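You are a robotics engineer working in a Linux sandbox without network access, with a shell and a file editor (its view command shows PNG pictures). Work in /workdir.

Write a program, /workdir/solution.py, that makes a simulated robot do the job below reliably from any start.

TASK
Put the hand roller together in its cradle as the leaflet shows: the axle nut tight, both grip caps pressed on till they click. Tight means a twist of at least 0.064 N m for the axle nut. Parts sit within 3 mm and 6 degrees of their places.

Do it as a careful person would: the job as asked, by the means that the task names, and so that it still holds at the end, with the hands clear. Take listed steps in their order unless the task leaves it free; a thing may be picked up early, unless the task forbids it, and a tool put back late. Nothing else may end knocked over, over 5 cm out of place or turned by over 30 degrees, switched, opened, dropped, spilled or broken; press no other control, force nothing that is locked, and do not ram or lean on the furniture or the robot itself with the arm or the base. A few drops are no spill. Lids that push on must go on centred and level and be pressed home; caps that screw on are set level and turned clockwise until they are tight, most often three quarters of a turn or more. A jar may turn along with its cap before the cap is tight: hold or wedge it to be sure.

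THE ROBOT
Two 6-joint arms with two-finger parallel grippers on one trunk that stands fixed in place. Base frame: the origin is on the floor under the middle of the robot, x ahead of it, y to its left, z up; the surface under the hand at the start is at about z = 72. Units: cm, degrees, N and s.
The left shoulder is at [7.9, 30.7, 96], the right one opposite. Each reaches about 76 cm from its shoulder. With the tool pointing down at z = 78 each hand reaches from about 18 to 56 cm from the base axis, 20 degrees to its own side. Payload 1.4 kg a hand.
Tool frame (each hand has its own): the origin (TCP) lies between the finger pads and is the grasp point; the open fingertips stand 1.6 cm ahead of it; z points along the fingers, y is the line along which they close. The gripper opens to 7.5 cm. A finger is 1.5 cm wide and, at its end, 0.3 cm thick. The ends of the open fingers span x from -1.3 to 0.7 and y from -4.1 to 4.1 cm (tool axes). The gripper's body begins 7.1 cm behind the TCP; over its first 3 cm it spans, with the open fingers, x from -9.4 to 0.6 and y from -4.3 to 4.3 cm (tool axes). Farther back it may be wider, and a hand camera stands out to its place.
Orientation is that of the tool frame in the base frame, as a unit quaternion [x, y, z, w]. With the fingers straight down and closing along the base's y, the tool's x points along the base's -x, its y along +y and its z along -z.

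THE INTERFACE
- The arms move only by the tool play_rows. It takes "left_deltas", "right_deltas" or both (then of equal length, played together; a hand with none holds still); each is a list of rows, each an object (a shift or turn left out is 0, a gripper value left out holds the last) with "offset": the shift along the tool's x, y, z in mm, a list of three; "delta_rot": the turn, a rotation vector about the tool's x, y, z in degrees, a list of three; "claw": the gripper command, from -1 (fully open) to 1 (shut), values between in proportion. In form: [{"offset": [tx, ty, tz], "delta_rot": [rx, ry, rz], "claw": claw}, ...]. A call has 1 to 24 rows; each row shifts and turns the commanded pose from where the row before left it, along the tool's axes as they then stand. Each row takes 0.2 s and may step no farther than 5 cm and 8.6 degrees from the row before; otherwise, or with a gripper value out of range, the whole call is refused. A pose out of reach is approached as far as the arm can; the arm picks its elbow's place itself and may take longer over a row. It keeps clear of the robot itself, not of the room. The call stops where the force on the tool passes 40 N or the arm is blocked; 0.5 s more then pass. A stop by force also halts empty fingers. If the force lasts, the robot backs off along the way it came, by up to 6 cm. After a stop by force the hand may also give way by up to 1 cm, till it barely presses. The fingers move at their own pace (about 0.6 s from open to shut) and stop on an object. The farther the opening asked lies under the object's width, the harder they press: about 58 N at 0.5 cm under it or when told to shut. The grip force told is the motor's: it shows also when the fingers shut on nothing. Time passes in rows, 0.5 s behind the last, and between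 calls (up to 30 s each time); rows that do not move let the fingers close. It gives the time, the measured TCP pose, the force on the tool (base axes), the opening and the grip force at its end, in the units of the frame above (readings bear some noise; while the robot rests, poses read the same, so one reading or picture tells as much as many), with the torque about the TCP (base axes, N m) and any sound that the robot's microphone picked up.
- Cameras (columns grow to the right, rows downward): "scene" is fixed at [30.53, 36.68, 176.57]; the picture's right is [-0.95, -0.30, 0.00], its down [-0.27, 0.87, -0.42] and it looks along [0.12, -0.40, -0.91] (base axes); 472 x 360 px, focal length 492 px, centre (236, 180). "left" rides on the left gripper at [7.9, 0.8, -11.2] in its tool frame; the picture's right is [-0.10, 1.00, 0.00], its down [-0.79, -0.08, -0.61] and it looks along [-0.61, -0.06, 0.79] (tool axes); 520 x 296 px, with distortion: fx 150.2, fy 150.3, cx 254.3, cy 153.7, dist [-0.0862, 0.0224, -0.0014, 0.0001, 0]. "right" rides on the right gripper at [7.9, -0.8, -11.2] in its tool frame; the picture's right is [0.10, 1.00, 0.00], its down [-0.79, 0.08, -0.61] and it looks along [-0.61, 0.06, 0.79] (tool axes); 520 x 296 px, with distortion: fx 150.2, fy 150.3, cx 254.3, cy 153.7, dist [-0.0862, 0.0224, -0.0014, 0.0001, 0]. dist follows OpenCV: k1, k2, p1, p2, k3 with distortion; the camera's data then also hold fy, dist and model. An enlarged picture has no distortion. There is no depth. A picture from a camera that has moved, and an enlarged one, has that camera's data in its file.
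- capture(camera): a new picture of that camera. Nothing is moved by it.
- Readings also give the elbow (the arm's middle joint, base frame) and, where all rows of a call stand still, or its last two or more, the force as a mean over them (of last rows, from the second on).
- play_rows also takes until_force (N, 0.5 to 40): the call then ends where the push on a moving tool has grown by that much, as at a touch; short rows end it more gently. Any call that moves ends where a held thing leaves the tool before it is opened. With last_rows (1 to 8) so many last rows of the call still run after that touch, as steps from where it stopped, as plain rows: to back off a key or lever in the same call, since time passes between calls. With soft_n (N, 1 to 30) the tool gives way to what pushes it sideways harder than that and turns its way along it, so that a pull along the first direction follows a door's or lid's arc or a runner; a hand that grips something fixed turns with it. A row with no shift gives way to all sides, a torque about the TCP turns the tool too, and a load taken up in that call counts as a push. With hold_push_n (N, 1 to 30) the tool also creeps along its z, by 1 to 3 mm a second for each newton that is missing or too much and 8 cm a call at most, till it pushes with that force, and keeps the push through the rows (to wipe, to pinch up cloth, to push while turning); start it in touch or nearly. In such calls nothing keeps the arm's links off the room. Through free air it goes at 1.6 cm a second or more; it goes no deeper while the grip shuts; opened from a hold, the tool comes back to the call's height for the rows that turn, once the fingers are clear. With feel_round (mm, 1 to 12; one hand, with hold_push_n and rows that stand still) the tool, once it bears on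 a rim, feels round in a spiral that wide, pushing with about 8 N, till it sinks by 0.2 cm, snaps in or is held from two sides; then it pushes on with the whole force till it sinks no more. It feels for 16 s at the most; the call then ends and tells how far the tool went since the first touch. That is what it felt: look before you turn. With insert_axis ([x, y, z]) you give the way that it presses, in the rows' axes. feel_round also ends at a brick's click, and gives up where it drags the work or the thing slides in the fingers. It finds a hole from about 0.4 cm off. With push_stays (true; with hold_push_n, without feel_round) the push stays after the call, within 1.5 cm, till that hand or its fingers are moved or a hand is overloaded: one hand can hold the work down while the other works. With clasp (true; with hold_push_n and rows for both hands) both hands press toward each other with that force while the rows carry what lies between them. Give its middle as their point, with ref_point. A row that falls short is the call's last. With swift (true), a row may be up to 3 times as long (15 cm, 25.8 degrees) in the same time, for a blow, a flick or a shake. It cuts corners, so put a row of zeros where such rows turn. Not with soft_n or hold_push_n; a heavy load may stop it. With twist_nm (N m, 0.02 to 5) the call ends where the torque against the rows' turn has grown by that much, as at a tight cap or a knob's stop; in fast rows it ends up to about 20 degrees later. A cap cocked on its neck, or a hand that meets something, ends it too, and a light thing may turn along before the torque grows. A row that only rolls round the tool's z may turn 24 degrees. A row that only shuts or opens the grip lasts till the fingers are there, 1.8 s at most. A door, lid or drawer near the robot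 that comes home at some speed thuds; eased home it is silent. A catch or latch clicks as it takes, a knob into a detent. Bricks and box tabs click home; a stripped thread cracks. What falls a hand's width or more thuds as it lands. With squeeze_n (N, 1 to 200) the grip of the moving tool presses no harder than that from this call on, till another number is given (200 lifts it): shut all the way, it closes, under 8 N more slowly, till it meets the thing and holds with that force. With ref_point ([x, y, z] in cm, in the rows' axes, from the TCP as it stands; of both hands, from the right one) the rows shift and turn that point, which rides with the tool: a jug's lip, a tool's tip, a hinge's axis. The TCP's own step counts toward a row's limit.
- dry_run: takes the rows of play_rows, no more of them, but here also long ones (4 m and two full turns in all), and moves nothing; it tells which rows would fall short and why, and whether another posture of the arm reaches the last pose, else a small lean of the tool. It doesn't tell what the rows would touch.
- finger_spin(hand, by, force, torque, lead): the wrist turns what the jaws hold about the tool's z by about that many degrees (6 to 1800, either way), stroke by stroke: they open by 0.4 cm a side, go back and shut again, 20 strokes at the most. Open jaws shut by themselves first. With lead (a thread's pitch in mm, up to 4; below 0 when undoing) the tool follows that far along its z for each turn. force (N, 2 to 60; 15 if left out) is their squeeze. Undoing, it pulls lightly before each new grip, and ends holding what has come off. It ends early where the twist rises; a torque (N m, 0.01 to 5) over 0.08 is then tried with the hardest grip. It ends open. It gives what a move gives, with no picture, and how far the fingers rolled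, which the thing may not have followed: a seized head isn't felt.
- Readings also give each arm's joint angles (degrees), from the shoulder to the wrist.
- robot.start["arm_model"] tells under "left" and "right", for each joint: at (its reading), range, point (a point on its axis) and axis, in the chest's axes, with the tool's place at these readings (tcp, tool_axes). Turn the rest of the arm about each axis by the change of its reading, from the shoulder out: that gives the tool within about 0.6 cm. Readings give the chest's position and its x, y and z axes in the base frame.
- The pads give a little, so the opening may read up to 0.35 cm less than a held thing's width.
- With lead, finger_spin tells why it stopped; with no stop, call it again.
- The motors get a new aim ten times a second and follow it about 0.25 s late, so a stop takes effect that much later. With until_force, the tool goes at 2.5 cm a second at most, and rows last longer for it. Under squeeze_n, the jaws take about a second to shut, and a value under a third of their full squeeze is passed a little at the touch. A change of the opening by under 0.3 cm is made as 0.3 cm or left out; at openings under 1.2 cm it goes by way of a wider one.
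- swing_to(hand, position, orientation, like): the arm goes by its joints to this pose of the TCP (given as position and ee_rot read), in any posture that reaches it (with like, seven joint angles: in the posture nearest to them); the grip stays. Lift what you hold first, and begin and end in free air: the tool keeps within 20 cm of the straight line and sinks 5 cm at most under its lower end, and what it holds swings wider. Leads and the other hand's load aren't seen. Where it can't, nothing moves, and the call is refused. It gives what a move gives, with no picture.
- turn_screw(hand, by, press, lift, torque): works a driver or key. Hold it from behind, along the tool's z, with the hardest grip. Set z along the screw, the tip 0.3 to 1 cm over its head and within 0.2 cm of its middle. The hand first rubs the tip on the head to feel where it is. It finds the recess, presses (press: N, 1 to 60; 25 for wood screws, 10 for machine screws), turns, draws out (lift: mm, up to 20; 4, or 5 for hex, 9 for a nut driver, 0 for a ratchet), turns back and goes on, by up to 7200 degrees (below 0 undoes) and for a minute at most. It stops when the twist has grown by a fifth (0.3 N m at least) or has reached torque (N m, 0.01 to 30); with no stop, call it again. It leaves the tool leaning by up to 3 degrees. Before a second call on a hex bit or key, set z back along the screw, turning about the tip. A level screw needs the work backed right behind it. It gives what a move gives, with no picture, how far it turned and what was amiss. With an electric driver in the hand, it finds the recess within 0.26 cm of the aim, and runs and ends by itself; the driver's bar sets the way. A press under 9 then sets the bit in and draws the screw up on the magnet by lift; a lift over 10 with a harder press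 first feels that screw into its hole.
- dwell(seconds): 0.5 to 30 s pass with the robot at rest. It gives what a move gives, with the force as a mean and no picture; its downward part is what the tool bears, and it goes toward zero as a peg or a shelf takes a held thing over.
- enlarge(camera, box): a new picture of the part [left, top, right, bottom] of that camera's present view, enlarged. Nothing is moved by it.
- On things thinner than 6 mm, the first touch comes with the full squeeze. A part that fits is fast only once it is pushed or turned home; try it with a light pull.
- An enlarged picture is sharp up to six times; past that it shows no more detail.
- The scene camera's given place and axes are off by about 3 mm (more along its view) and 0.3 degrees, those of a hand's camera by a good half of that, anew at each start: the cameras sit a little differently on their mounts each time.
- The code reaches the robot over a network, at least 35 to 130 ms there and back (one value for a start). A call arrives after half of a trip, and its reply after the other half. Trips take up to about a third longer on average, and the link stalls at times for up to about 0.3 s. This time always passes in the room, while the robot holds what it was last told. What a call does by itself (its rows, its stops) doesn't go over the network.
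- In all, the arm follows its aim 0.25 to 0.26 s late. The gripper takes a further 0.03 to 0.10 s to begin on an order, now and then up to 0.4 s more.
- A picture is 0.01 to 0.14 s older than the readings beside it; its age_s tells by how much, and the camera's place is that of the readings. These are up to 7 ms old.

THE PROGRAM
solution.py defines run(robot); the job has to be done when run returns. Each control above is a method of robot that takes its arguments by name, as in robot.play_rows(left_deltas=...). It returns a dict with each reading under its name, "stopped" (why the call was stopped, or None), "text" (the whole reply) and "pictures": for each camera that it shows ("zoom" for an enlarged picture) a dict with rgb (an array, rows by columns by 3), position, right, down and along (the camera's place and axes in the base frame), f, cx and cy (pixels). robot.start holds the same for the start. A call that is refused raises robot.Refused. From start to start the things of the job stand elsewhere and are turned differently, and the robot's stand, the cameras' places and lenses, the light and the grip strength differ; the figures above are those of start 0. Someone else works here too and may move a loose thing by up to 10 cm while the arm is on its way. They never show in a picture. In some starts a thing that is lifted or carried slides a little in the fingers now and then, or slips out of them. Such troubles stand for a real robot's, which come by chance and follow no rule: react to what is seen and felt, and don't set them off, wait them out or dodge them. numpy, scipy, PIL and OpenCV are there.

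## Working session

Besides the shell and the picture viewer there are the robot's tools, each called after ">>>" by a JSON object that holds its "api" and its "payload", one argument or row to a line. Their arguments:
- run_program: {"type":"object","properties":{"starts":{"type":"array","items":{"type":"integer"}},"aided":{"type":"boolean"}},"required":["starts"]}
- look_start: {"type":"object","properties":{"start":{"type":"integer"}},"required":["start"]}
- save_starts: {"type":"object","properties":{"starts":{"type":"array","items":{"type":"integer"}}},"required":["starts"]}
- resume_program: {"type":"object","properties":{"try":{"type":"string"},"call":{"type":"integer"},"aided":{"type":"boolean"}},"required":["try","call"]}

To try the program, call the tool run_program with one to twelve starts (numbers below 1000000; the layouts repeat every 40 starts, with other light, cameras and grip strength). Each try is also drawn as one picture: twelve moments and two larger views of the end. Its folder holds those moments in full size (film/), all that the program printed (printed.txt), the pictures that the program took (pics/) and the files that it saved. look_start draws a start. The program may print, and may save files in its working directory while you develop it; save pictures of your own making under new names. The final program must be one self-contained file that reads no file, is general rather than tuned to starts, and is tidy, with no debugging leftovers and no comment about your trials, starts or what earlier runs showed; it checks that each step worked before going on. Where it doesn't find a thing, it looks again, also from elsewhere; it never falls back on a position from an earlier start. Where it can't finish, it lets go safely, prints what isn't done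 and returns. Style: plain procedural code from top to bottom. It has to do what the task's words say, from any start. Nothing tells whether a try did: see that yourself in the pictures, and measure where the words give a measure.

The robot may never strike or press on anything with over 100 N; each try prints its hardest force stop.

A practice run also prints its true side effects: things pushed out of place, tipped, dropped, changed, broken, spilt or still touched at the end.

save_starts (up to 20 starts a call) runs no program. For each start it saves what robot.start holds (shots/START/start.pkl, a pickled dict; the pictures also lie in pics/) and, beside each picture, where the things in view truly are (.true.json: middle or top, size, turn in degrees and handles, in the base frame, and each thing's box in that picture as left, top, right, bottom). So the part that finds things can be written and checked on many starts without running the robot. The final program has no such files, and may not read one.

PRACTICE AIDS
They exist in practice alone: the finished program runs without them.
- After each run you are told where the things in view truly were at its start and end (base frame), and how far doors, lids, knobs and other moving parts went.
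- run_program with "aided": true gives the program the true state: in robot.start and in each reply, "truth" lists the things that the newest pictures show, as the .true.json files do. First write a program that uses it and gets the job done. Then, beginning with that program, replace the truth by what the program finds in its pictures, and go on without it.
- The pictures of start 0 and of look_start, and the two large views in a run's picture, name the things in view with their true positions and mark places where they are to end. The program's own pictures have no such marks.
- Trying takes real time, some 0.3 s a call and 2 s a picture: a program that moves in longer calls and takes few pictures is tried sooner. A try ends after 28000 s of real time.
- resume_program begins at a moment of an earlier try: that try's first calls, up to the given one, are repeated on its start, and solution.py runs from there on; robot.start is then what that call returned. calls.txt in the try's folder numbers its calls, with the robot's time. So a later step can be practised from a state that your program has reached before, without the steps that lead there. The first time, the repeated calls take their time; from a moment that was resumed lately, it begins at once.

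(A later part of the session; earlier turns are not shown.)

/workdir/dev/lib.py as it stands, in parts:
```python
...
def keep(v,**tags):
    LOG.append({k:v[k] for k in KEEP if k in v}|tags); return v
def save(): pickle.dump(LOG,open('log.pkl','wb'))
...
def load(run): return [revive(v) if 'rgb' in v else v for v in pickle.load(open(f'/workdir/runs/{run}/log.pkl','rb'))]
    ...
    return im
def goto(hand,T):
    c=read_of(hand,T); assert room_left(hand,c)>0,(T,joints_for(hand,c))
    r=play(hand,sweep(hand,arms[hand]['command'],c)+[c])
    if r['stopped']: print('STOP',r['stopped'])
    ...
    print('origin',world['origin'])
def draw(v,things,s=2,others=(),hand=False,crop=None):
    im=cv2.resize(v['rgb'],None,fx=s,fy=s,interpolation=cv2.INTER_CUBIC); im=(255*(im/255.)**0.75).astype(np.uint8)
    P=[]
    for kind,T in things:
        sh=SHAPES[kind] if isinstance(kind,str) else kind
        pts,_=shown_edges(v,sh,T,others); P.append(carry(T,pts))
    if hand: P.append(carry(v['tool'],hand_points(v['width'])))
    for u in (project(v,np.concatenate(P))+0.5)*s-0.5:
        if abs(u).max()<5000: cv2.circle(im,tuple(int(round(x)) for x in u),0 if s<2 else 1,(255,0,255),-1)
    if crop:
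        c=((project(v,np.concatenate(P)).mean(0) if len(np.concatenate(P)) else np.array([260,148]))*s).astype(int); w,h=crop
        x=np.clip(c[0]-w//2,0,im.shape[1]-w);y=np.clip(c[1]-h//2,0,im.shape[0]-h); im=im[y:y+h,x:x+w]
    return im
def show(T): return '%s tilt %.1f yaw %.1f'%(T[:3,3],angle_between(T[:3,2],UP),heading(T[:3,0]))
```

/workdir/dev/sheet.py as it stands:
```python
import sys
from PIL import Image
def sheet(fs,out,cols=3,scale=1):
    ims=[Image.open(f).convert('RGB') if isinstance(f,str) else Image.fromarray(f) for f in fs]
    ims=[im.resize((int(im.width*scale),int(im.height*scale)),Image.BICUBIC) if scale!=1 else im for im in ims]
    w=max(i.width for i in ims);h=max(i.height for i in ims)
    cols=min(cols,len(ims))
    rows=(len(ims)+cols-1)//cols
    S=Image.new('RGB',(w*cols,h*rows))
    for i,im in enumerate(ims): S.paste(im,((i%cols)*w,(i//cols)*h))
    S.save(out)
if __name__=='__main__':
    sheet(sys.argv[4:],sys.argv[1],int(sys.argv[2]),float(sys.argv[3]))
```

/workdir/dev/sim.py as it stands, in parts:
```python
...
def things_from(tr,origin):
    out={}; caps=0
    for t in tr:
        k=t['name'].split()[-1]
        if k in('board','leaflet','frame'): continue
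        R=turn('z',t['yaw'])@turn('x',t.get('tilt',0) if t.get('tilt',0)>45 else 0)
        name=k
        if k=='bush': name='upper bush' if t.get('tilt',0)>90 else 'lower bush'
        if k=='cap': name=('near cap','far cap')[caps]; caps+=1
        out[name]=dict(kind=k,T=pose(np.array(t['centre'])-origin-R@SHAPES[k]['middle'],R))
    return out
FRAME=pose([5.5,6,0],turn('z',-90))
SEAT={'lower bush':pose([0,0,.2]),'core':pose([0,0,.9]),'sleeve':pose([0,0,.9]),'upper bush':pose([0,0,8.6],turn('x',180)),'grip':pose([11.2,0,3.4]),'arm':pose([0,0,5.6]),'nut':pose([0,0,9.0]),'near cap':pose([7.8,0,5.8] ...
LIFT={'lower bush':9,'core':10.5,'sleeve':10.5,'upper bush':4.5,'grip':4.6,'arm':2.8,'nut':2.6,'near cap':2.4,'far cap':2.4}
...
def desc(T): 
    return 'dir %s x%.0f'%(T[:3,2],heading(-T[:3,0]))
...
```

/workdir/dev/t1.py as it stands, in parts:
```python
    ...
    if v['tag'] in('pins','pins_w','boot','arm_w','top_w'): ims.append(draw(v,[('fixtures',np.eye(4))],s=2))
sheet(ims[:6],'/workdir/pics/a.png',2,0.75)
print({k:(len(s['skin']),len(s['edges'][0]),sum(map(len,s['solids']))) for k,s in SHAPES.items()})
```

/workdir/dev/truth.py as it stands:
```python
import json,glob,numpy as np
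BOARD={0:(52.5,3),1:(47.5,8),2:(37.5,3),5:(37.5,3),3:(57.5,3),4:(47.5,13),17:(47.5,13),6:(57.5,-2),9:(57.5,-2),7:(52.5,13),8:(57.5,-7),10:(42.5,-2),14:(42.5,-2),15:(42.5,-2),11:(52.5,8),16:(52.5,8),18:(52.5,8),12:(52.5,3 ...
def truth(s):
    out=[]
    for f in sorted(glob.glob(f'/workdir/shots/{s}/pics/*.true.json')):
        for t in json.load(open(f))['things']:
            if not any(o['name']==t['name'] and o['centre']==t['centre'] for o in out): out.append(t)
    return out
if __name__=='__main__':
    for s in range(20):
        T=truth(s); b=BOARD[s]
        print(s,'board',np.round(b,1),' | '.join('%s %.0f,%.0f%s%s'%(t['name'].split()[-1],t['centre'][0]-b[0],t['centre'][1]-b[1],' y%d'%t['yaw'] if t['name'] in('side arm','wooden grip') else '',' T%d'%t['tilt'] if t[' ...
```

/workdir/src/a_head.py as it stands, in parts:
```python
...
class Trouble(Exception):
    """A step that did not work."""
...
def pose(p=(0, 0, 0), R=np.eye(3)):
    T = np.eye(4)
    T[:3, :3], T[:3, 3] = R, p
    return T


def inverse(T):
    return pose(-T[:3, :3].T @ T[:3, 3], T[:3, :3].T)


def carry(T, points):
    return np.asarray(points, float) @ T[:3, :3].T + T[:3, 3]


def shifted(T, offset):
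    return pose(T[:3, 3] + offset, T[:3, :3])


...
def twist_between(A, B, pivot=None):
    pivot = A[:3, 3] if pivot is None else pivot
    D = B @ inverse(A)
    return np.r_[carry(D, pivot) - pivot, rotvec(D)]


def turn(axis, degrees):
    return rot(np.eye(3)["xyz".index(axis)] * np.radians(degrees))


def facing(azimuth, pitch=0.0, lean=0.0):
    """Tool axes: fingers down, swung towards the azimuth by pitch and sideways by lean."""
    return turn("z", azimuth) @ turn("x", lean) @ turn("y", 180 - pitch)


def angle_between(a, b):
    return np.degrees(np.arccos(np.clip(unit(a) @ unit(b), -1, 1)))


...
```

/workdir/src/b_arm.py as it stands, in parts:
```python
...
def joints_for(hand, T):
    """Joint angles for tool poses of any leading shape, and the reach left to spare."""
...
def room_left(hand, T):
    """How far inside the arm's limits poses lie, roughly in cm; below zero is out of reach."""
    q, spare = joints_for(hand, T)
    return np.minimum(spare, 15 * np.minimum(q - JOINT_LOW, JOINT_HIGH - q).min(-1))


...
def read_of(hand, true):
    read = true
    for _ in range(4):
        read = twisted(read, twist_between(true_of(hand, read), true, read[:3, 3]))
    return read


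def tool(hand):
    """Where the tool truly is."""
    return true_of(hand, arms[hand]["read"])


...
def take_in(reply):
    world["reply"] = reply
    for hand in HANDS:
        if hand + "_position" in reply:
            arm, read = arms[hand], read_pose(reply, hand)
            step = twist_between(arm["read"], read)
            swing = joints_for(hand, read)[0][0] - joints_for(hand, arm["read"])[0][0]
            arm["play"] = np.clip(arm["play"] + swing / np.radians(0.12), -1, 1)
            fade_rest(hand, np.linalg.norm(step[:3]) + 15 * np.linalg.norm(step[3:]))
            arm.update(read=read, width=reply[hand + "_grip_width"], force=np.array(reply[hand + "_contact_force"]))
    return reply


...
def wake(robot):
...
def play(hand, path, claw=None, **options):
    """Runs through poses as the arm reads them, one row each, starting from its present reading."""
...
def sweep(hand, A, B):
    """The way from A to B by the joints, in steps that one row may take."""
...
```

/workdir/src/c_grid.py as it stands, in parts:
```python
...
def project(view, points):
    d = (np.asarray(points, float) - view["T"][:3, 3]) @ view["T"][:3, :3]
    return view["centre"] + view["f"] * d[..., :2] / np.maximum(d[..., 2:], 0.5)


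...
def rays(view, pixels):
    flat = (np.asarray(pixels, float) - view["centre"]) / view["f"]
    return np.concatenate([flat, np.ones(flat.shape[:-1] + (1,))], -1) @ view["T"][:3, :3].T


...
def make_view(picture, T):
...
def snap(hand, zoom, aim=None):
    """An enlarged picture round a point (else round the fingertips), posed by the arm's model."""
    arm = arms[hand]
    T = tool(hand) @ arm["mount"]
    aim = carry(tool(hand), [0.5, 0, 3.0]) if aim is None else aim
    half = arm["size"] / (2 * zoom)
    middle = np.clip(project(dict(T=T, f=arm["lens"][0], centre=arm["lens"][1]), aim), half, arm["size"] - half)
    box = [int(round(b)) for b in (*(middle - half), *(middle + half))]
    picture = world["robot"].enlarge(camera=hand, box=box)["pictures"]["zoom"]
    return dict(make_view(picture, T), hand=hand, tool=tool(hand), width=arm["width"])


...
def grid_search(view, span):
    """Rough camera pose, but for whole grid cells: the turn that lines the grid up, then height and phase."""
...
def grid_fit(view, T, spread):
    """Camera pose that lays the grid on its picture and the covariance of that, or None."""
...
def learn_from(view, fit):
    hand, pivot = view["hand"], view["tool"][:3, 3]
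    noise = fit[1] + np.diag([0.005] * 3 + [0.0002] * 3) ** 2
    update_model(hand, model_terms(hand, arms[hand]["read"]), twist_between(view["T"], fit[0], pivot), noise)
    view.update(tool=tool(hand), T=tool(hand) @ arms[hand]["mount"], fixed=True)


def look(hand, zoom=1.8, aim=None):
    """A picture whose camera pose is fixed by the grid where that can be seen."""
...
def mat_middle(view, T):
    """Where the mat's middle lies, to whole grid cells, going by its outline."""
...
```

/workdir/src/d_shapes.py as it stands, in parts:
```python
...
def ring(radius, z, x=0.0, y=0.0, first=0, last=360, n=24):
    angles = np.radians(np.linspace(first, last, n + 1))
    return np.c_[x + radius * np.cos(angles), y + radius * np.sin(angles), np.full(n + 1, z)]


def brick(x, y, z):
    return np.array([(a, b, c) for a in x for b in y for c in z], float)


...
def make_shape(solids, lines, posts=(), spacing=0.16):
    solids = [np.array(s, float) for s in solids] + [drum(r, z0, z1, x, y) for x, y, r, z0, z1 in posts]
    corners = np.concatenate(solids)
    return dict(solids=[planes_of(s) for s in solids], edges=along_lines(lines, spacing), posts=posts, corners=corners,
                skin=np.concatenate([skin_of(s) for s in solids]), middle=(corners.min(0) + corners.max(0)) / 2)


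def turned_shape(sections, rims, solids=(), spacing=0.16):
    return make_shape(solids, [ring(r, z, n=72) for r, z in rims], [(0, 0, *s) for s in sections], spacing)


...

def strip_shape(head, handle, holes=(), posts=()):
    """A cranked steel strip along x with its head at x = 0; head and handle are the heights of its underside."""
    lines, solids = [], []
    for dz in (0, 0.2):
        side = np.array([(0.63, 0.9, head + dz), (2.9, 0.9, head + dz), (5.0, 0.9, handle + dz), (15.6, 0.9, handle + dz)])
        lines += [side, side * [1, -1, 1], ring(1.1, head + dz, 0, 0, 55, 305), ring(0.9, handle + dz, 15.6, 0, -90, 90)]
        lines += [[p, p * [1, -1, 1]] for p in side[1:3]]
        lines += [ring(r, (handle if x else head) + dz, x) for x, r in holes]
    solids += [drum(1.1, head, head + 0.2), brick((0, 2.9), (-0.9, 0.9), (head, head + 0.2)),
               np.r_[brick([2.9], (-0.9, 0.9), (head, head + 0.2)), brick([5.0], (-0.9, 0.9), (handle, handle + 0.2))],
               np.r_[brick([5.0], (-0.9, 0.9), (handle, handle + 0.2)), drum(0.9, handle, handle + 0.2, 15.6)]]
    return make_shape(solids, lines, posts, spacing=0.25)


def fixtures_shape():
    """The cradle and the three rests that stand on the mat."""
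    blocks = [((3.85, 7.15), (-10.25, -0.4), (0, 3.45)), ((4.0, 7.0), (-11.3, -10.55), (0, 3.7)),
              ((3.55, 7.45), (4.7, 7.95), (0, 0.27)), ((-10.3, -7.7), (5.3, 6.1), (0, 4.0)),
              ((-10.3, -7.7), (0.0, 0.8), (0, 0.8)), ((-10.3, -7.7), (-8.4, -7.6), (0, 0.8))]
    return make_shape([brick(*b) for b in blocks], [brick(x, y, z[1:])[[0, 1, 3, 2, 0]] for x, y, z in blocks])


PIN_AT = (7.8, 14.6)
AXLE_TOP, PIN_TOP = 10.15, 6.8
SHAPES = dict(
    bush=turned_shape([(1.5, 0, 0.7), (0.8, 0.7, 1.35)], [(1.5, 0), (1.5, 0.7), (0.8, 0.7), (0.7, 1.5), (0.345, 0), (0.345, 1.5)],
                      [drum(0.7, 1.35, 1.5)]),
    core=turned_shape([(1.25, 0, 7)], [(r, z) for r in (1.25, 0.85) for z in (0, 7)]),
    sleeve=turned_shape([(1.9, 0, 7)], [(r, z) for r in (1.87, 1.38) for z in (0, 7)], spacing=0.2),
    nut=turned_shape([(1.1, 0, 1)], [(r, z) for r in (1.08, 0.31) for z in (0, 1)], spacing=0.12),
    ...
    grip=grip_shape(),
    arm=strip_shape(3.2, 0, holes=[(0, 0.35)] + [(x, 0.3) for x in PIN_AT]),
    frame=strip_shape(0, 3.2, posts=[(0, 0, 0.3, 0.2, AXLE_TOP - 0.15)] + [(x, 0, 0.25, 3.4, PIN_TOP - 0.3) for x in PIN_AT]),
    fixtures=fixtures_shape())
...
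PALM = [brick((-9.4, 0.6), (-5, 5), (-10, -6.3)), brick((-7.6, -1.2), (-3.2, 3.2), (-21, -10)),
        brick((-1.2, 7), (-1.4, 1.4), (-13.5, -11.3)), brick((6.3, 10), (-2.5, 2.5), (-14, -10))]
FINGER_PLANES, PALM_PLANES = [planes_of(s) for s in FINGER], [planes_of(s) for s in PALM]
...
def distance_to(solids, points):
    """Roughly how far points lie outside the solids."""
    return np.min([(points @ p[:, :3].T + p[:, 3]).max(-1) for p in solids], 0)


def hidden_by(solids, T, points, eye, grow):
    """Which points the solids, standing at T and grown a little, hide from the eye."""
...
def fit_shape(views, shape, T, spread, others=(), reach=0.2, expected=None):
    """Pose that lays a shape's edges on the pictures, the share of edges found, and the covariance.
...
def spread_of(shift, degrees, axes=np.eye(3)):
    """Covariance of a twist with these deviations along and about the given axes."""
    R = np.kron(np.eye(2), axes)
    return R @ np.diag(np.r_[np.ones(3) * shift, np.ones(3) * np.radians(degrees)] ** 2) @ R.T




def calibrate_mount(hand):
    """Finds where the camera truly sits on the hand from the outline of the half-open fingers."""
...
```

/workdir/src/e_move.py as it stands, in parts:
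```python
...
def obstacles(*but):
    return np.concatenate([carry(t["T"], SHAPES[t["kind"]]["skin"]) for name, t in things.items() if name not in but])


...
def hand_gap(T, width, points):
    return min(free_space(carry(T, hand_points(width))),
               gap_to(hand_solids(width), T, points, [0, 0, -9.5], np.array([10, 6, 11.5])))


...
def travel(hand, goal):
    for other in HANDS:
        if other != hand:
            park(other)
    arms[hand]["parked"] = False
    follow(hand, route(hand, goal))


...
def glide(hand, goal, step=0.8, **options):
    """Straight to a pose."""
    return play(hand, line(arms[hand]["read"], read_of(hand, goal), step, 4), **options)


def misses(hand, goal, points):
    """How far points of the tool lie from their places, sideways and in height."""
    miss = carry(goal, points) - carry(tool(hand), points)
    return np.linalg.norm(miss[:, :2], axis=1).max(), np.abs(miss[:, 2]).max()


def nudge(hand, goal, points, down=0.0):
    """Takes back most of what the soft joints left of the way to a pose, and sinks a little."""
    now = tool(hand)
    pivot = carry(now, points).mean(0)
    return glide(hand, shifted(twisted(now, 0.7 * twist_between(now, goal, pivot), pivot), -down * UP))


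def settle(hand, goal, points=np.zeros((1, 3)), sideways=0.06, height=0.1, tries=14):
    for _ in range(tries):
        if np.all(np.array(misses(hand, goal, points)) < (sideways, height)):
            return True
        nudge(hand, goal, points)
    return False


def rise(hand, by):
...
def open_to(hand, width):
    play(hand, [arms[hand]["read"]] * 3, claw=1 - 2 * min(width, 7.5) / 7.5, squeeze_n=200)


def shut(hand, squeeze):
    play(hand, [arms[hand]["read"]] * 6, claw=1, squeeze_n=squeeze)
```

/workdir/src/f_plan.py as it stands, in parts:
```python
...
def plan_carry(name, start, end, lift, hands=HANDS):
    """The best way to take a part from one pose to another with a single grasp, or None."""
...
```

```bash
cd /workdir; python3 - <<'E'
p='src/d_shapes.py'; s=open(p).read()
s=s.replace("brick((6.3, 10), (-2.5, 2.5), (-14, -10))","brick((6, 10.5), (-2.8, 2.8), (-14.5, -9.6))")
open(p,'w').write(s)
p='src/c_grid.py'; s=open(p).read()
s=s.replace('''    picture = world["robot"].enlarge(camera=hand, box=box)["pictures"]["zoom"]
    return dict(make_view(picture, T), hand''','''    picture = take_in(world["robot"].enlarge(camera=hand, box=box))["pictures"]["zoom"]
    return dict(make_view(picture, tool(hand) @ arm["mount"]), hand''')
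open(p,'w').write(s)
E
cat > src/g_look.py <<'E'
# ---------------------------------------------------------------- looking at things

GAZE = 27.0


def middle_of(name):
    return carry(things[name]["T"], SHAPES[things[name]["kind"]]["middle"])


def others_than(*names):
    return [(t["kind"], t["T"]) for name, t in things.items() if name not in names]


def close_up(hand, points):
    """An enlarged picture that just takes in the points."""
    arm = arms[hand]
    lens = dict(T=tool(hand) @ arm["mount"], f=arm["lens"][0], centre=arm["lens"][1])
    pixels = project(lens, points)
    zoom = np.clip(np.min(arm["size"] / (np.ptp(pixels, axis=0) + 14)), 1.3, 6)
    return snap(hand, zoom, lens["T"][:3, 3] + 15 * rays(lens, (pixels.min(0) + pixels.max(0)) / 2))


def corners_of(name):
    return carry(things[name]["T"], SHAPES[things[name]["kind"]]["corners"])


def viewpoints(hand, target, distance, points):
    """Tool poses from which the camera sees the points, with how good each is."""
    eye, cloud, options = arms[hand]["mount"][:3, 3], obstacles(), []
    ray = turn("y", -GAZE) @ UP
    for azimuth in range(-165, 166, 15):
        for pitch in (-10, 0, 12, 25):
            R = facing(azimuth, pitch)
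            T = pose(target - R @ (eye + distance * ray), R)
            room = room_left(hand, T)
            if room > 0.8 and hand_gap(T, 7.5, cloud) > 2:
                seen = np.ones(len(points), bool)
                for kind, place in points_of_view_blockers(points):
                    seen &= ~hidden_by(SHAPES[kind]["solids"], place, points, carry(T, eye), -0.1)
                options.append((min(room, 2) + 6 * seen.mean() - 0.03 * abs(pitch - 12) - 0.5 * abs(joints_for(hand, T)[0][5]), azimuth, T))
    return options


def points_of_view_blockers(points):
    return [(t["kind"], t["T"]) for t in things.values()
            if distance_to(SHAPES[t["kind"]]["solids"], carry(inverse(t["T"]), points.mean(0, keepdims=True)))[0] > 0.3]


def two_views(points, distance=21, hands=HANDS):
    """Close pictures of the points from two sides."""
    target, pairs = (points.min(0) + points.max(0)) / 2, []
    for hand in hands:
        options = viewpoints(hand, target, distance, points[::max(1, len(points) // 30)])
        pairs += [(a[0] + b[0] + 0.12 * min(b[1] - a[1], 60) + 3 * (not arms[hand]["parked"]), hand, a[2], b[2])
                  for a in options for b in options if 0 < b[1] - a[1] <= 90]
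    if not pairs:
        raise Trouble("no place to look from")
    _, hand, *poses = max(pairs, key=lambda pair: pair[0])
    views = []
    for T in sorted(poses, key=lambda T: angle_between(T[:3, 0], tool(hand)[:3, 0])):
        travel(hand, T)
        if arms[hand]["width"] < 7:
            open_to(hand, 7.5)
        look(hand, 1.6, target)
        views.append(close_up(hand, points))
        dbg_keep(views[-1], 'two')
    return views


def refit(name, views, shift, degrees, reach=0.2, axes=None):
    """Pose of a thing from pictures, the share of its edges found, and the covariance."""
    kind, T = things[name]["kind"], things[name]["T"]
    spread = spread_of(shift, degrees, np.eye(3) if axes is None else axes)
    if SHAPES[kind]["round"]:
        level = np.eye(6) - np.outer(np.r_[0, 0, 0, T[:3, 2]], np.r_[0, 0, 0, T[:3, 2]]) * 0.999
        spread = level @ spread @ level
    return fit_shape(views, SHAPES[kind], T, spread, others_than(name, "fixtures"), reach)
E
cat > src/h_hands.py <<'E'
# ---------------------------------------------------------------- picking up and putting on

SQUEEZE = dict(bush=15, core=15, sleeve=8, nut=15, cap=12, grip=25, arm=35)


def moved_with(name, T, plan):
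    """Takes a part's new pose, and moves the planned grasp along."""
    plan["start"] = T @ inverse(things[name]["T"]) @ plan["start"]
    things[name]["T"] = T


def pick_up(name, plan):
    hand, kind = plan["hand"], things[name]["kind"]
    travel(hand, shifted(plan["start"] @ plan["grasp"], 3 * UP))
    open_to(hand, plan["width"] + FINGER_ROOM)
    look(hand, 1.6, middle_of(name))
    view = close_up(hand, corners_of(name))
    T, share, _ = refit(name, [view], (0.2, 0.2, 0.03), (0.5, 0.5, 2), 0.3)
    dbg('hover', name, share, twist_between(things[name]["T"], T) * 10)
    dbg_keep(view, 'hover', name, T)
    if share < 0.5:
        raise Trouble("the %s is not where it was" % name)
    moved_with(name, T, plan)
    goal = plan["start"] @ plan["grasp"]
    for height, sideways in ((1.6, 0.15), (0.5, 0.1), (0, 0.1)):
        glide(hand, shifted(goal, height * UP))
        settle(hand, shifted(goal, height * UP), np.array([[0, 0, 1.2]]), sideways, 0.08 + 0.2 * height)
    dbg('at grasp', twist_between(goal, tool(hand)) * 10, arms[hand]["force"])
    shut(hand, SQUEEZE[kind])
    dbg('shut', arms[hand]["width"], world["reply"][hand + "_grip_force"], arms[hand]["force"])
    look(hand, 1.6, middle_of(name))
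    things[name]["T"] = plan["start"]
    view = close_up(hand, corners_of(name))
    T, share, _ = refit(name, [view], (0.15, 0.15, 0.02), (0.5, 0.5, 2), 0.25)
    dbg('in fingers', share, twist_between(things[name]["T"], T) * 10, (inverse(tool(hand)) @ T)[:3, 3])
    dbg_keep(view, 'shut', name, T)
    arms[hand].update(held=name, hold=inverse(tool(hand)) @ T)
    rise(hand, 3)
    check_hold(hand)


def check_hold(hand):
    arm = arms[hand]
    name = arm["held"]
    things[name]["T"] = tool(hand) @ arm["hold"]
    view = close_up(hand, corners_of(name))
    T, share, cov = refit(name, [view], (0.1, 0.03, 0.1), (0.5, 3, 0.5), 0.25, tool(hand)[:3, :3])
    change = twist_between(things[name]["T"], T, middle_of(name))
    dbg('hold', share, change[:3] @ tool(hand)[:3, :3] * 10, np.degrees(change[3:] @ tool(hand)[:3, :3]), arm["width"])
    dbg_keep(view, 'hold', name, T)


def lower(hand, goal, points, by, step):
    """Sinks along the vertical through a pose until it is a given way above it; tells whether it got there."""
    lag = 0.0
    for _ in range(60):
        height = (carry(tool(hand), points) - carry(goal, points))[:, 2].mean()
        if height < by + 0.06:
            return True
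        down = min(step, height - by)
        nudge(hand, shifted(goal, height * UP), points, down)
        lag = max(0.0, lag + down - height + (carry(tool(hand), points) - carry(goal, points))[:, 2].mean())
        dbg('   low %.2f lag %.2f' % (height, lag), (carry(tool(hand), points) - carry(goal, points))[:, :2].ravel() * 10, arms[hand]["force"])
        if lag > 0.7 or arms[hand]["force"][2] > 9:
            return False
    return False


def put_on(hand, seat, holes, gates, stop):
    arm = arms[hand]
    name = arm["held"]
    travel(hand, shifted(seat @ inverse(arm["hold"]), (gates[0] + 1.6) * UP))
    look(hand, 1.6)
    check_hold(hand)
    goal, points = seat @ inverse(arm["hold"]), carry(arm["hold"], holes)
    for gate in gates:
        lower(hand, goal, points, gate + 0.35, 0.6)
        for _ in range(3):
            ok = settle(hand, shifted(goal, (gate + 0.3) * UP), points, 0.05, 0.15)
            view = look(hand, 1.6)
            dbg('gate', gate, ok, view["fixed"], misses(hand, shifted(goal, (gate + 0.3) * UP), points))
            if misses(hand, shifted(goal, (gate + 0.3) * UP), points)[0] < 0.07:
                break
        things[name]["T"] = tool(hand) @ arm["hold"]
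        dbg_keep(close_up(hand, corners_of(name)), 'gate', name, things[name]["T"])
        if not lower(hand, goal, points, max(gate - 0.7, stop), 0.2):
            raise Trouble("the %s does not go on" % name)
    dbg('down', lower(hand, goal, points, stop, 0.6))


def let_go(hand, width, lift):
    arm = arms[hand]
    things[arm["held"]]["T"] = tool(hand) @ arm["hold"]
    open_to(hand, width + 0.8)
    arm["held"] = None
    rise(hand, lift)
E
python3 - <<'E'
p='/workdir/src/d_shapes.py'; s=open(p).read()
s=s.replace("middle=(corners.min(0) + corners.max(0)) / 2)","middle=(corners.min(0) + corners.max(0)) / 2, round=False)")
s=s.replace("    return make_shape(solids, [ring(r, z, n=72) for r, z in rims], [(0, 0, *s) for s in sections], spacing)","    return dict(make_shape(solids, [ring(r, z, n=72) for r, z in rims], [(0, 0, *s) for s in sections], spacing), round=True)")
open(p,'w').write(s)
p='/workdir/dev/lib.py'; s=open(p).read()
i=s.index("def goto");j=s.index("def draw")
s=s[:i]+'''def dbg(*a): print('%5.0f'%world['reply'].get('time',0),*[('%.2f'%x if isinstance(x,(float,np.floating)) else np.array(x) if isinstance(x,tuple) else x) for x in a],flush=True)
def dbg_keep(v,tag,name=None,T=None):
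    keep(v,tag=tag,name=name,fit=T,things={k:dict(t) for k,t in things.items()},time=world['reply'].get('time',0),held=arms[v['hand']]['held'])
def goto(hand,T):
    c=read_of(hand,T); assert room_left(hand,c)>0,(T,joints_for(hand,c))
    r=play(hand,sweep(hand,arms[hand]['read'],c)+[c])
    if r['stopped']: print('STOP',r['stopped'])
def boot(robot):
    wake(robot)
    views={}
    for hand,s in zip(HANDS,(1,-1)):
        goto(hand,pose([38,22*s,20],facing(0,0)))
        open_to(hand,4.5); m0=arms[hand]['mount']; dbg('mount',calibrate_mount(hand),(arms[hand]['mount']-m0)[:3,3]*10); open_to(hand,7.5)
        v=snap(hand,1.25,carry(tool(hand),[0,0,12.]))
        T=grid_search(v,7.2)
        m=mat_middle(v,T)
        views[hand]=(v,T,m); arms[hand]['parked']=False
    mid=np.mean([m-twist_between(v['T'],T,v['tool'][:3,3])[:2] for v,T,m in views.values()],0)
    off=np.r_[mid,0]; world['origin']=world['origin']+off
    for hand,(v,T,m) in views.items():
        arms[hand]['read']=shifted(arms[hand]['read'],-off)
        v['T']=shifted(v['T'],-off); v['tool']=shifted(v['tool'],-off)
        learn_from(v,grid_fit(v,shifted(T,-np.r_[m,0]),np.diag([1.]*3+[.03]*3)**2)); keep(v,tag='boot')
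    print('origin',world['origin'])
'''+s[j:]
open(p,'w').write(s)
E
cat > solution.py <<'E'
import sys; sys.path.insert(0,'/workdir/dev')
from sim import *
import os,traceback
START=int(os.getcwd().split('start')[-1])
HOLES={'lower bush':[(0,0,0)],'core':[(0,0,0)],'sleeve':[(0,0,0)],'upper bush':[(0,0,1.5)],'grip':[(-3.4,0,0),(3.4,0,0)],'arm':[(0,0,3.2),(7.8,0,0),(14.6,0,0)],'nut':[(0,0,0)],'near cap':[(0,0,0)],'far cap':[(0,0,0)]}
GATES={'lower bush':[10.0],'core':[9.3,0.8],'sleeve':[7.0],'upper bush':[3.1],'grip':[3.45],'arm':[1.4],'nut':[1.2]}
def main(robot):
    boot(robot)
    things.update(things_from(truth(START%40),np.r_[BOARD[START%40],72.6])); things['frame']=dict(kind='frame',T=FRAME); things['fixtures']=dict(kind='fixtures',T=np.eye(4))
    def inspect(name):
        views=two_views(corners_of('frame'),24)
        T,share,cov=refit('frame',views,0.1,0.5); dbg('frame',share,show(T),carry(T,[0,0,10]),carry(T,[14.6,0,6.8]))
        things['frame']['T']=T
        if name:
            T,share,cov=refit(name,views,0.2,2,0.3); dbg('seated',name,share,show(inverse(things['frame']['T'])@T)); things[name]['T']=T
    inspect(None)
    for n in list(SEAT)[:6]:
        stop=2.4 if n=='lower bush' else 0.1
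        p=plan_carry(n,things[n]['T'],shifted(things['frame']['T']@SEAT[n],stop*UP),GATES[n][0]+1.6-stop)
        dbg('PLAN',n,p['hand'],desc(p['start']@p['grasp']),desc(p['end']@p['grasp']))
        pick_up(n,p)
        seat=shifted(p['end'],-stop*UP)
        holes=carry(inverse(seat)@things['frame']['T']@SEAT[n],HOLES[n])
        put_on(p['hand'],seat,holes,GATES[n],stop)
        let_go(p['hand'],p['width'],max(2.5,11.5-tool(p['hand'])[2,3]))
        things[n]['T']=seat
        inspect(n)
def run(robot):
    try: main(robot)
    except Exception: traceback.print_exc(file=sys.stdout)
    save(); print('\n'*40)
E
```

```text
(no output)
```

>>> {"api": "run_program", "payload": {
  "starts": [1]
}}

```text
start 1: the program ran to its end; ended at 145 s after 153 calls; force stops 0; side effects: br core is still touched; picture: runs/012_start1/film.png
truly, at the start (base frame, cm): nylon bush middle [51.7, 24.2, 73.3], turned 124.0 degrees; roller core middle [32.5, 14.5, 76.1], turned -86.0 degrees; rubber sleeve middle [44.0, 13.7, 76.1], turned -171.0 degrees; nylon bush middle [51.0, 32.0, 73.3], turned 90.0 degrees; wooden grip middle [42.4, -18.8, 73.7], turned 99.0 degrees; side arm middle [31.3, -3.3, 74.3], turned -76.0 degrees; axle nut middle [45.3, -28.3, 73.1], turned 90.0 degrees; grip cap middle [43.5, 1.1, 73.2], turned 73.0 degrees; grip cap middle [45.2, 7.2, 73.2], turned 141.0 degrees; project board middle [47.5, 8.0, 74.3], turned -90.0 degrees; roller frame middle [53.0, 6.3, 77.7], turned -90.0 degrees
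truly, at the end (base frame, cm): nylon bush middle [53.1, 14.0, 73.7], turned 160.0 degrees; roller core middle [53.1, 14.0, 77.1], turned 173.0 degrees; rubber sleeve middle [44.0, 13.7, 76.1], turned -171.0 degrees; nylon bush middle [51.0, 32.0, 73.3], turned 90.0 degrees; wooden grip middle [42.4, -18.8, 73.7], turned 99.0 degrees; side arm middle [31.3, -3.3, 74.3], turned -76.0 degrees; axle nut middle [45.3, -28.3, 73.1], turned 90.0 degrees; grip cap middle [43.5, 1.1, 73.2], turned 73.0 degrees; grip cap middle [45.2, 7.2, 73.2], turned 141.0 degrees; roller frame middle [53.0, 6.3, 77.7], turned -90.0 degrees; project board middle [47.5, 8.0, 74.3], turned -90.0 degrees; hand roller leaflet middle [78.3, 19.2, 85.3], turned -81.0 degrees
[0.09 0.19 1.4 ] [-0.24  0.38 -0.06] 2.44
   94    low 11.51 lag 0.18 [-0.1  -1.65] [ 2.9 -1.5  0.8]
   94    low 11.09 lag 0.22 [ 0.45 -0.19] [-0.6  0.1  0.8]
   95    low 10.53 lag 0.14 [0.99 2.35] [-0.5 -0.2  0.3]
   96    low 9.86 lag 0.16 [0.67 1.66] [ 2.7 -2.7  1.9]
    0 gate 9.30 True True [0.02 0.02]
  102    low 9.58 lag 0.10 [ 0.05 -0.19] [-2.5  1.4 -1.3]
  103    low 9.48 lag 0.22 [ 0.5  -0.23] [-3.9  2.8  0.8]
  104    low 9.40 lag 0.34 [-0.14 -0.43] [ 3.1 -0.3  0.5]
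  104    low 9.33 lag 0.54 [ 0.27 -1.23] [ 0.3 -0.4  0.8]
  105    low 9.32 lag 0.35 [-0.55 -0.11] [ 2.  -1.6  0.5]
  106    low 8.94 lag 0.24 [-1.18  1.15] [-10.7   8.4  -1.8]
  107    low 8.62 lag 0.25 [ 0.89 -1.56] [ 0.7 -0.2  2.9]
  108    low 8.28 lag 0.18 [-0.31 -0.81] [ 1.9 -1.5  1.1]
  108    low 7.60 lag 0.18 [-1.11 -0.43] [ 1.4 -1.3  1.3]
  109    low 7.01 lag 0.00 [0.21 0.03] [ 6.1 -3.6 -0.2]
  110    low 6.22 lag 0.13 [ 0.75 -0.35] [ 1.2 -1.2  0.3]
  111    low 5.75 lag 0.00 [-1.46  0.51] [ 1.2 -0.7  0.4]
  112    low 4.80 lag 0.41 [ 0.69 -1.01] [ 2.  -2.2  3.1]
  112    low 4.61 lag 0.52 [ 0.27 -0.63] [ 0.8 -1.2  0.1]
  113    low 4.11 lag 0.32 [-1.61  0.24] [-6.9  2.3  0.4]
  114    low 3.31 lag 0.54 [ 1.9  -1.66] [ 1.1 -0.7  0.4]
  115    low 2.94 lag 0.33 [-0.86  1.27] [-7.5  4.2  0.7]
  116    low 2.13 lag 0.54 [ 0.46 -0.34] [-5.1  3.4  1.1]
  116    low 1.74 lag 0.48 [-0.7  -0.41] [-8.   5.4  1.6]
    0 gate 0.80 True True [0.14 0.01]
    0 gate 0.80 False True [0.04 0.03]
  138    low 1.13 lag 0.17 [-0.12 -0.45] [ 0.8  0.8 -0.1]
  139    low 1.11 lag 0.26 [0.14 0.21] [-12.1   5.7   1. ]
  140    low 1.00 lag 0.38 [0.35 0.01] [ 0.2 -0.2  1.3]
  140    low 0.92 lag 0.39 [0.3  0.74] [ 0.2 -0.3  0.3]
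  141    low 0.73 lag 0.43 [-0.05  1.03] [-2.6  1.9  0.7]
  142    low 0.56 lag 0.36 [ 0.81 -0.72] [10.  -5.3 -1.7]
  143    low 0.30 lag 0.45 [ 0.72 -0.67] [ 0.8 -1.2  1.1]
  144    low 0.19 lag 0.55 [ 0.72 -0.68] [ 1.4 -2.   0.3]
  144    low 0.20 lag 0.64 [ 0.69 -0.66] [ 2.1 -1.6  1. ]
  145    low 0.19 lag 0.71 [ 0.16 -0.68] [-10.    6.4   1.5]
Traceback (most recent call last):
  File "solution.py", line 29, in run
    try: main(robot)
         ~~~~^^^^^^^
  File "solution.py", line 24, in main
    put_on(p['hand'],seat,holes,GATES[n],stop)
    ~~~~~~^^^^^^^^^^^^^^^^^^^^^^^^^^^^^^^^^^^^
  File "/workdir/src/h_hands.py", line 87, in put_on
    raise Trouble("the %s does not go on" % name)
lib.Trouble: the core does not go on
```

```bash
cd /workdir; grep -v "^$" runs/012_start1/printed.txt | head -52 | cut -c1-170; cat > dev/view.py <<'E'
from lib import *
run=sys.argv[1]; tags=sys.argv[2].split(','); names=sys.argv[3].split(',') if len(sys.argv)>3 and sys.argv[3] else None
L=[v for v in load(run) if v['tag'] in tags and (names is None or v.get('name') in names)]
if len(sys.argv)>4: L=eval('L[%s]'%sys.argv[4])
ims=[]
for v in L:
    th=[(v['things'][v['name']]['kind'],v['fit'])] if v.get('name') else [(t['kind'],t['T']) for t in v.get('things',{}).values() if t['kind']!='fixtures']
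    oth=[(t['kind'],t['T']) for k,t in v.get('things',{}).items() if k not in(v.get('name'),'fixtures')] if v.get('name') else ()
    im=draw(v,th,s=1,others=oth) if th else v['rgb'].copy(); cv2.putText(im,'%s %s %.0f'%(v['tag'],v.get('name'),v.get('time',0)),(3,12),0,0.45,(255,255,0)); ims.append(im)
print(len(ims)); sheet(ims[:12],'/workdir/pics/a.png',3)
E
cd dev; python3 view.py 012_start1 two,hover,shut,hold,gate "" "1:"
```

```text
    0 mount True [ 0.09  1.13 -1.21]
    0 mount True [ 0.64 -0.2   0.18]
origin [47.33  8.5  72.6 ]
    0 frame 0.91 [5.5  6.   0.08] tilt 0.5 yaw -89.9 [ 5.43  5.96 10.07] [ 5.48 -8.63  6.81]
    0 PLAN lower bush left dir [-0.06 -0.12 -0.99] x64 dir [ 0.01 -0.13 -0.99] x90
    0 hover lower bush 0.87 [-0.18 -0.17  0.49  0.02 -0.03  0.  ]
   39 at grasp [ 0.4   0.12  0.23  0.02 -0.03  0.01] [-1.1  1.2  1. ]
   42 shut 2.91 15.60 [ 3.   0.3 -0.3]
    0 in fingers 0.83 [ 0.54 -0.31  0.12 -0.01  0.05  0.  ] [-0.13  0.01  1.66]
    0 hold 0.78 [-0.01 -0.03  0.06] [0.04 0.18 0.01] 2.91
    0 hold 0.81 [-0.12 -0.03  1.36] [0.09 0.07 0.01] 2.81
   49    low 11.68 lag 0.34 [ 0.71 -0.02] [ 8.7 -0.5  0.8]
   50    low 11.42 lag 0.52 [ 1.02 -0.29] [-14.    2.1  -1.2]
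   51    low 11.00 lag 0.67 [ 1.18 -0.52] [ 0.4 -0.4  1.4]
   51    low 10.55 lag 0.57 [-0.18 -0.18] [-13.6   2.8  -1.3]
    0 gate 10.00 True True [0.03 0.02]
   52    low 10.28 lag 0.01 [-0.07 -0.81] [-4.9  0.5 -0.1]
   53    low 10.09 lag 0.11 [ 0.58 -0.66] [13.  -1.5  0.8]
   54    low 9.99 lag 0.00 [-0.67 -0.67] [1.  0.1 0.6]
   55    low 9.64 lag 0.04 [-0.52 -0.6 ] [ 2.8 -0.5  0.1]
   56    low 9.48 lag 0.00 [-0.17 -0.1 ] [-5.8  1.   0.7]
   56    low 9.16 lag 0.33 [ 1.17 -0.14] [-0.9  0.8  1.3]
   57    low 8.89 lag 0.62 [0.2  0.35] [-8.2  1.7  1.7]
   58    low 8.58 lag 1.23 [0.64 0.59] [ 4.  -1.3  5.7]
   58 down False
    0 frame 0.91 [5.5  6.01 0.09] tilt 0.7 yaw -89.9 [ 5.4   5.95 10.09] [ 5.47 -8.63  6.79]
    0 seated lower bush 0.92 [ 0.02 -0.02  0.24] tilt 0.4 yaw 180.0
    0 PLAN core left dir [-0.23  0.11 -0.97] x-26 dir [ 0.18  0.21 -0.96] x-130
    0 hover core 0.97 [-0.25 -0.28  0.14  0.   -0.01 -0.  ]
   81 at grasp [ 0.57 -0.51 -0.15 -0.03  0.   -0.04] [-1.5  0.6  2.7]
   84 shut 2.47 9.00 [-1.3  1.6  0.6]
    0 in fingers 0.94 [ 0.21  0.46 -0.03 -0.05  0.04 -0.  ] [-1.56 -0.05  6.31]
    0 hold 0.84 [-0.08  0.01  0.07] [-0.03 -0.06 -0.01] 2.47
    0 hold 0.86 [0.09 0.19 1.4 ] [-0.24  0.38 -0.06] 2.44
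   94    low 11.51 lag 0.18 [-0.1  -1.65] [ 2.9 -1.5  0.8]
   94    low 11.09 lag 0.22 [ 0.45 -0.19] [-0.6  0.1  0.8]
   95    low 10.53 lag 0.14 [0.99 2.35] [-0.5 -0.2  0.3]
   96    low 9.86 lag 0.16 [0.67 1.66] [ 2.7 -2.7  1.9]
    0 gate 9.30 True True [0.02 0.02]
  102    low 9.58 lag 0.10 [ 0.05 -0.19] [-2.5  1.4 -1.3]
  103    low 9.48 lag 0.22 [ 0.5  -0.23] [-3.9  2.8  0.8]
  104    low 9.40 lag 0.34 [-0.14 -0.43] [ 3.1 -0.3  0.5]
  104    low 9.33 lag 0.54 [ 0.27 -1.23] [ 0.3 -0.4  0.8]
  105    low 9.32 lag 0.35 [-0.55 -0.11] [ 2.  -1.6  0.5]
  106    low 8.94 lag 0.24 [-1.18  1.15] [-10.7   8.4  -1.8]
  107    low 8.62 lag 0.25 [ 0.89 -1.56] [ 0.7 -0.2  2.9]
  108    low 8.28 lag 0.18 [-0.31 -0.81] [ 1.9 -1.5  1.1]
  108    low 7.60 lag 0.18 [-1.11 -0.43] [ 1.4 -1.3  1.3]
  109    low 7.01 lag 0.00 [0.21 0.03] [ 6.1 -3.6 -0.2]
  110    low 6.22 lag 0.13 [ 0.75 -0.35] [ 1.2 -1.2  0.3]
  111    low 5.75 lag 0.00 [-1.46  0.51] [ 1.2 -0.7  0.4]
  112    low 4.80 lag 0.41 [ 0.69 -1.01] [ 2.  -2.2  3.1]
14
```

View /workdir/pics/a.png

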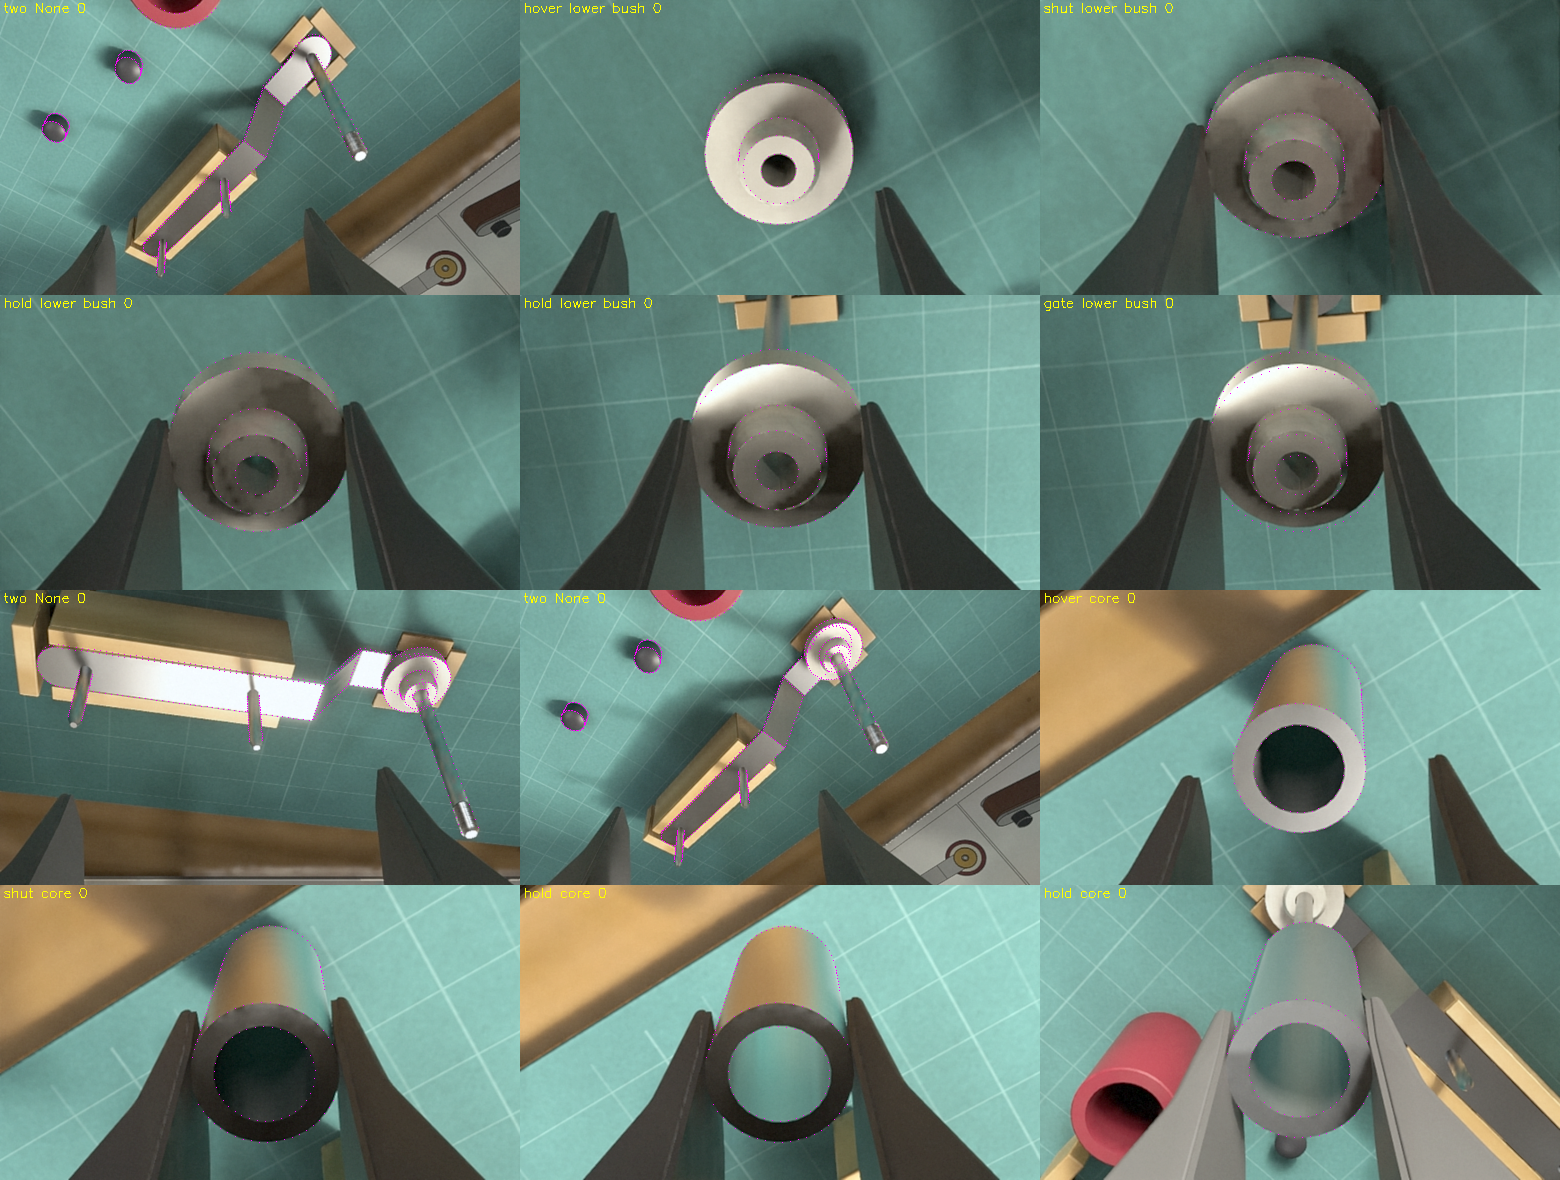

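```bash
cd /workdir; python3 - <<'E'
p='src/d_shapes.py'; s=open(p).read()
a=s.index("def strip_shape");b=s.index("def fixtures_shape")
t=s[a:b].replace("(0, 0.2)","(0, PLATE)").replace("head + 0.2","head + PLATE").replace("handle + 0.2","handle + PLATE")
s=s[:a]+t+s[b:]
s=s.replace("PIN_AT = (7.8, 14.6)","PLATE, CRANK, PIN_AT = 0.3, 3.1, (7.8, 14.6)").replace("strip_shape(3.2, 0,","strip_shape(CRANK, 0,").replace("strip_shape(0, 3.2, posts=[(0, 0, 0.3, 0.2,","strip_shape(0, CRANK, posts=[(0, 0, 0.3, PLATE,")
s=s.replace("AXLE_TOP, PIN_TOP = 10.15, 6.8","AXLE_TOP, PIN_TOP = 10.2, 6.8")
open(p,'w').write(s)
p='src/b_arm.py'; s=open(p).read()
s=s.replace('    world["reply"] = reply\n','    world["reply"] = {**world.get("reply", {}), **reply}\n')
open(p,'w').write(s)
p='src/e_move.py'; s=open(p).read()
s=s.replace("def nudge(hand, goal, points, down=0.0):","def nudge(hand, goal, points, gain=0.6, down=0.0):").replace("0.7 * twist_between(now","gain * twist_between(now")
open(p,'w').write(s)
p='src/h_hands.py'; s=open(p).read()
s=s.replace("points, down)","points, 0.35, down)").replace("if lag > 0.7 or arms[hand][\"force\"][2] > 9:","if lag > 1.0 or arms[hand][\"force\"][2] > 6:")
s=s.replace('''        if not lower(hand, goal, points, max(gate - 0.7, stop), 0.2):
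            raise Trouble("the %s does not go on" % name)''','''        dbg('through', lower(hand, goal, points, max(gate - 0.7, stop), 0.2))''')
s=s.replace('''    dbg('down', lower(hand, goal, points, stop, 0.6))''','''    for _ in range(4):
        if lower(hand, goal, points, stop, 0.6) or (tool(hand) - goal)[2, 3] < stop + 0.3:
            break
        dbg('blocked')
        glide(hand, shifted(tool(hand), 1.2 * UP))
        check_hold(hand)''')
s=s.replace('''    dbg_keep(view, 'hold', name, T)
''','''    dbg_keep(view, 'hold', name, T)
    if np.linalg.norm(change[:3]) > 0.05:
        arm["hold"] = inverse(tool(hand)) @ T
''')
open(p,'w').write(s)
p='dev/sim.py'; s=open(p).read()
s=s.replace("pose([0,0,.2])","pose([0,0,.3])").replace("pose([0,0,.9])","pose([0,0,1.])").replace("[0,0,8.6]","[0,0,8.7]").replace("5.8]","5.9]")
open(p,'w').write(s)
p='solution.py'; s=open(p).read()
s=s.replace("(0,0,3.2)","(0,0,3.1)").replace("'lower bush':[10.0],'core':[9.3,0.8],'sleeve':[7.0],'upper bush':[3.1],'grip':[3.45],'arm':[1.4]","'lower bush':[9.9],'core':[9.2,0.8],'sleeve':[7.0],'upper bush':[3.0],'grip':[3.4],'arm':[1.5]")
open(p,'w').write(s)
E
cat > dev/log.sh <<'E'
#!/bin/bash
# log.sh run [grep -v pattern]
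grep -v "^$" /workdir/runs/$1/printed.txt | grep -Ev "${2:-   low}" | sed 's/  */ /g; s/\[ /[/g; s/ \]/]/g' | cut -c1-${3:-150}
E
chmod +x dev/log.sh
```

```text
(no output)
```

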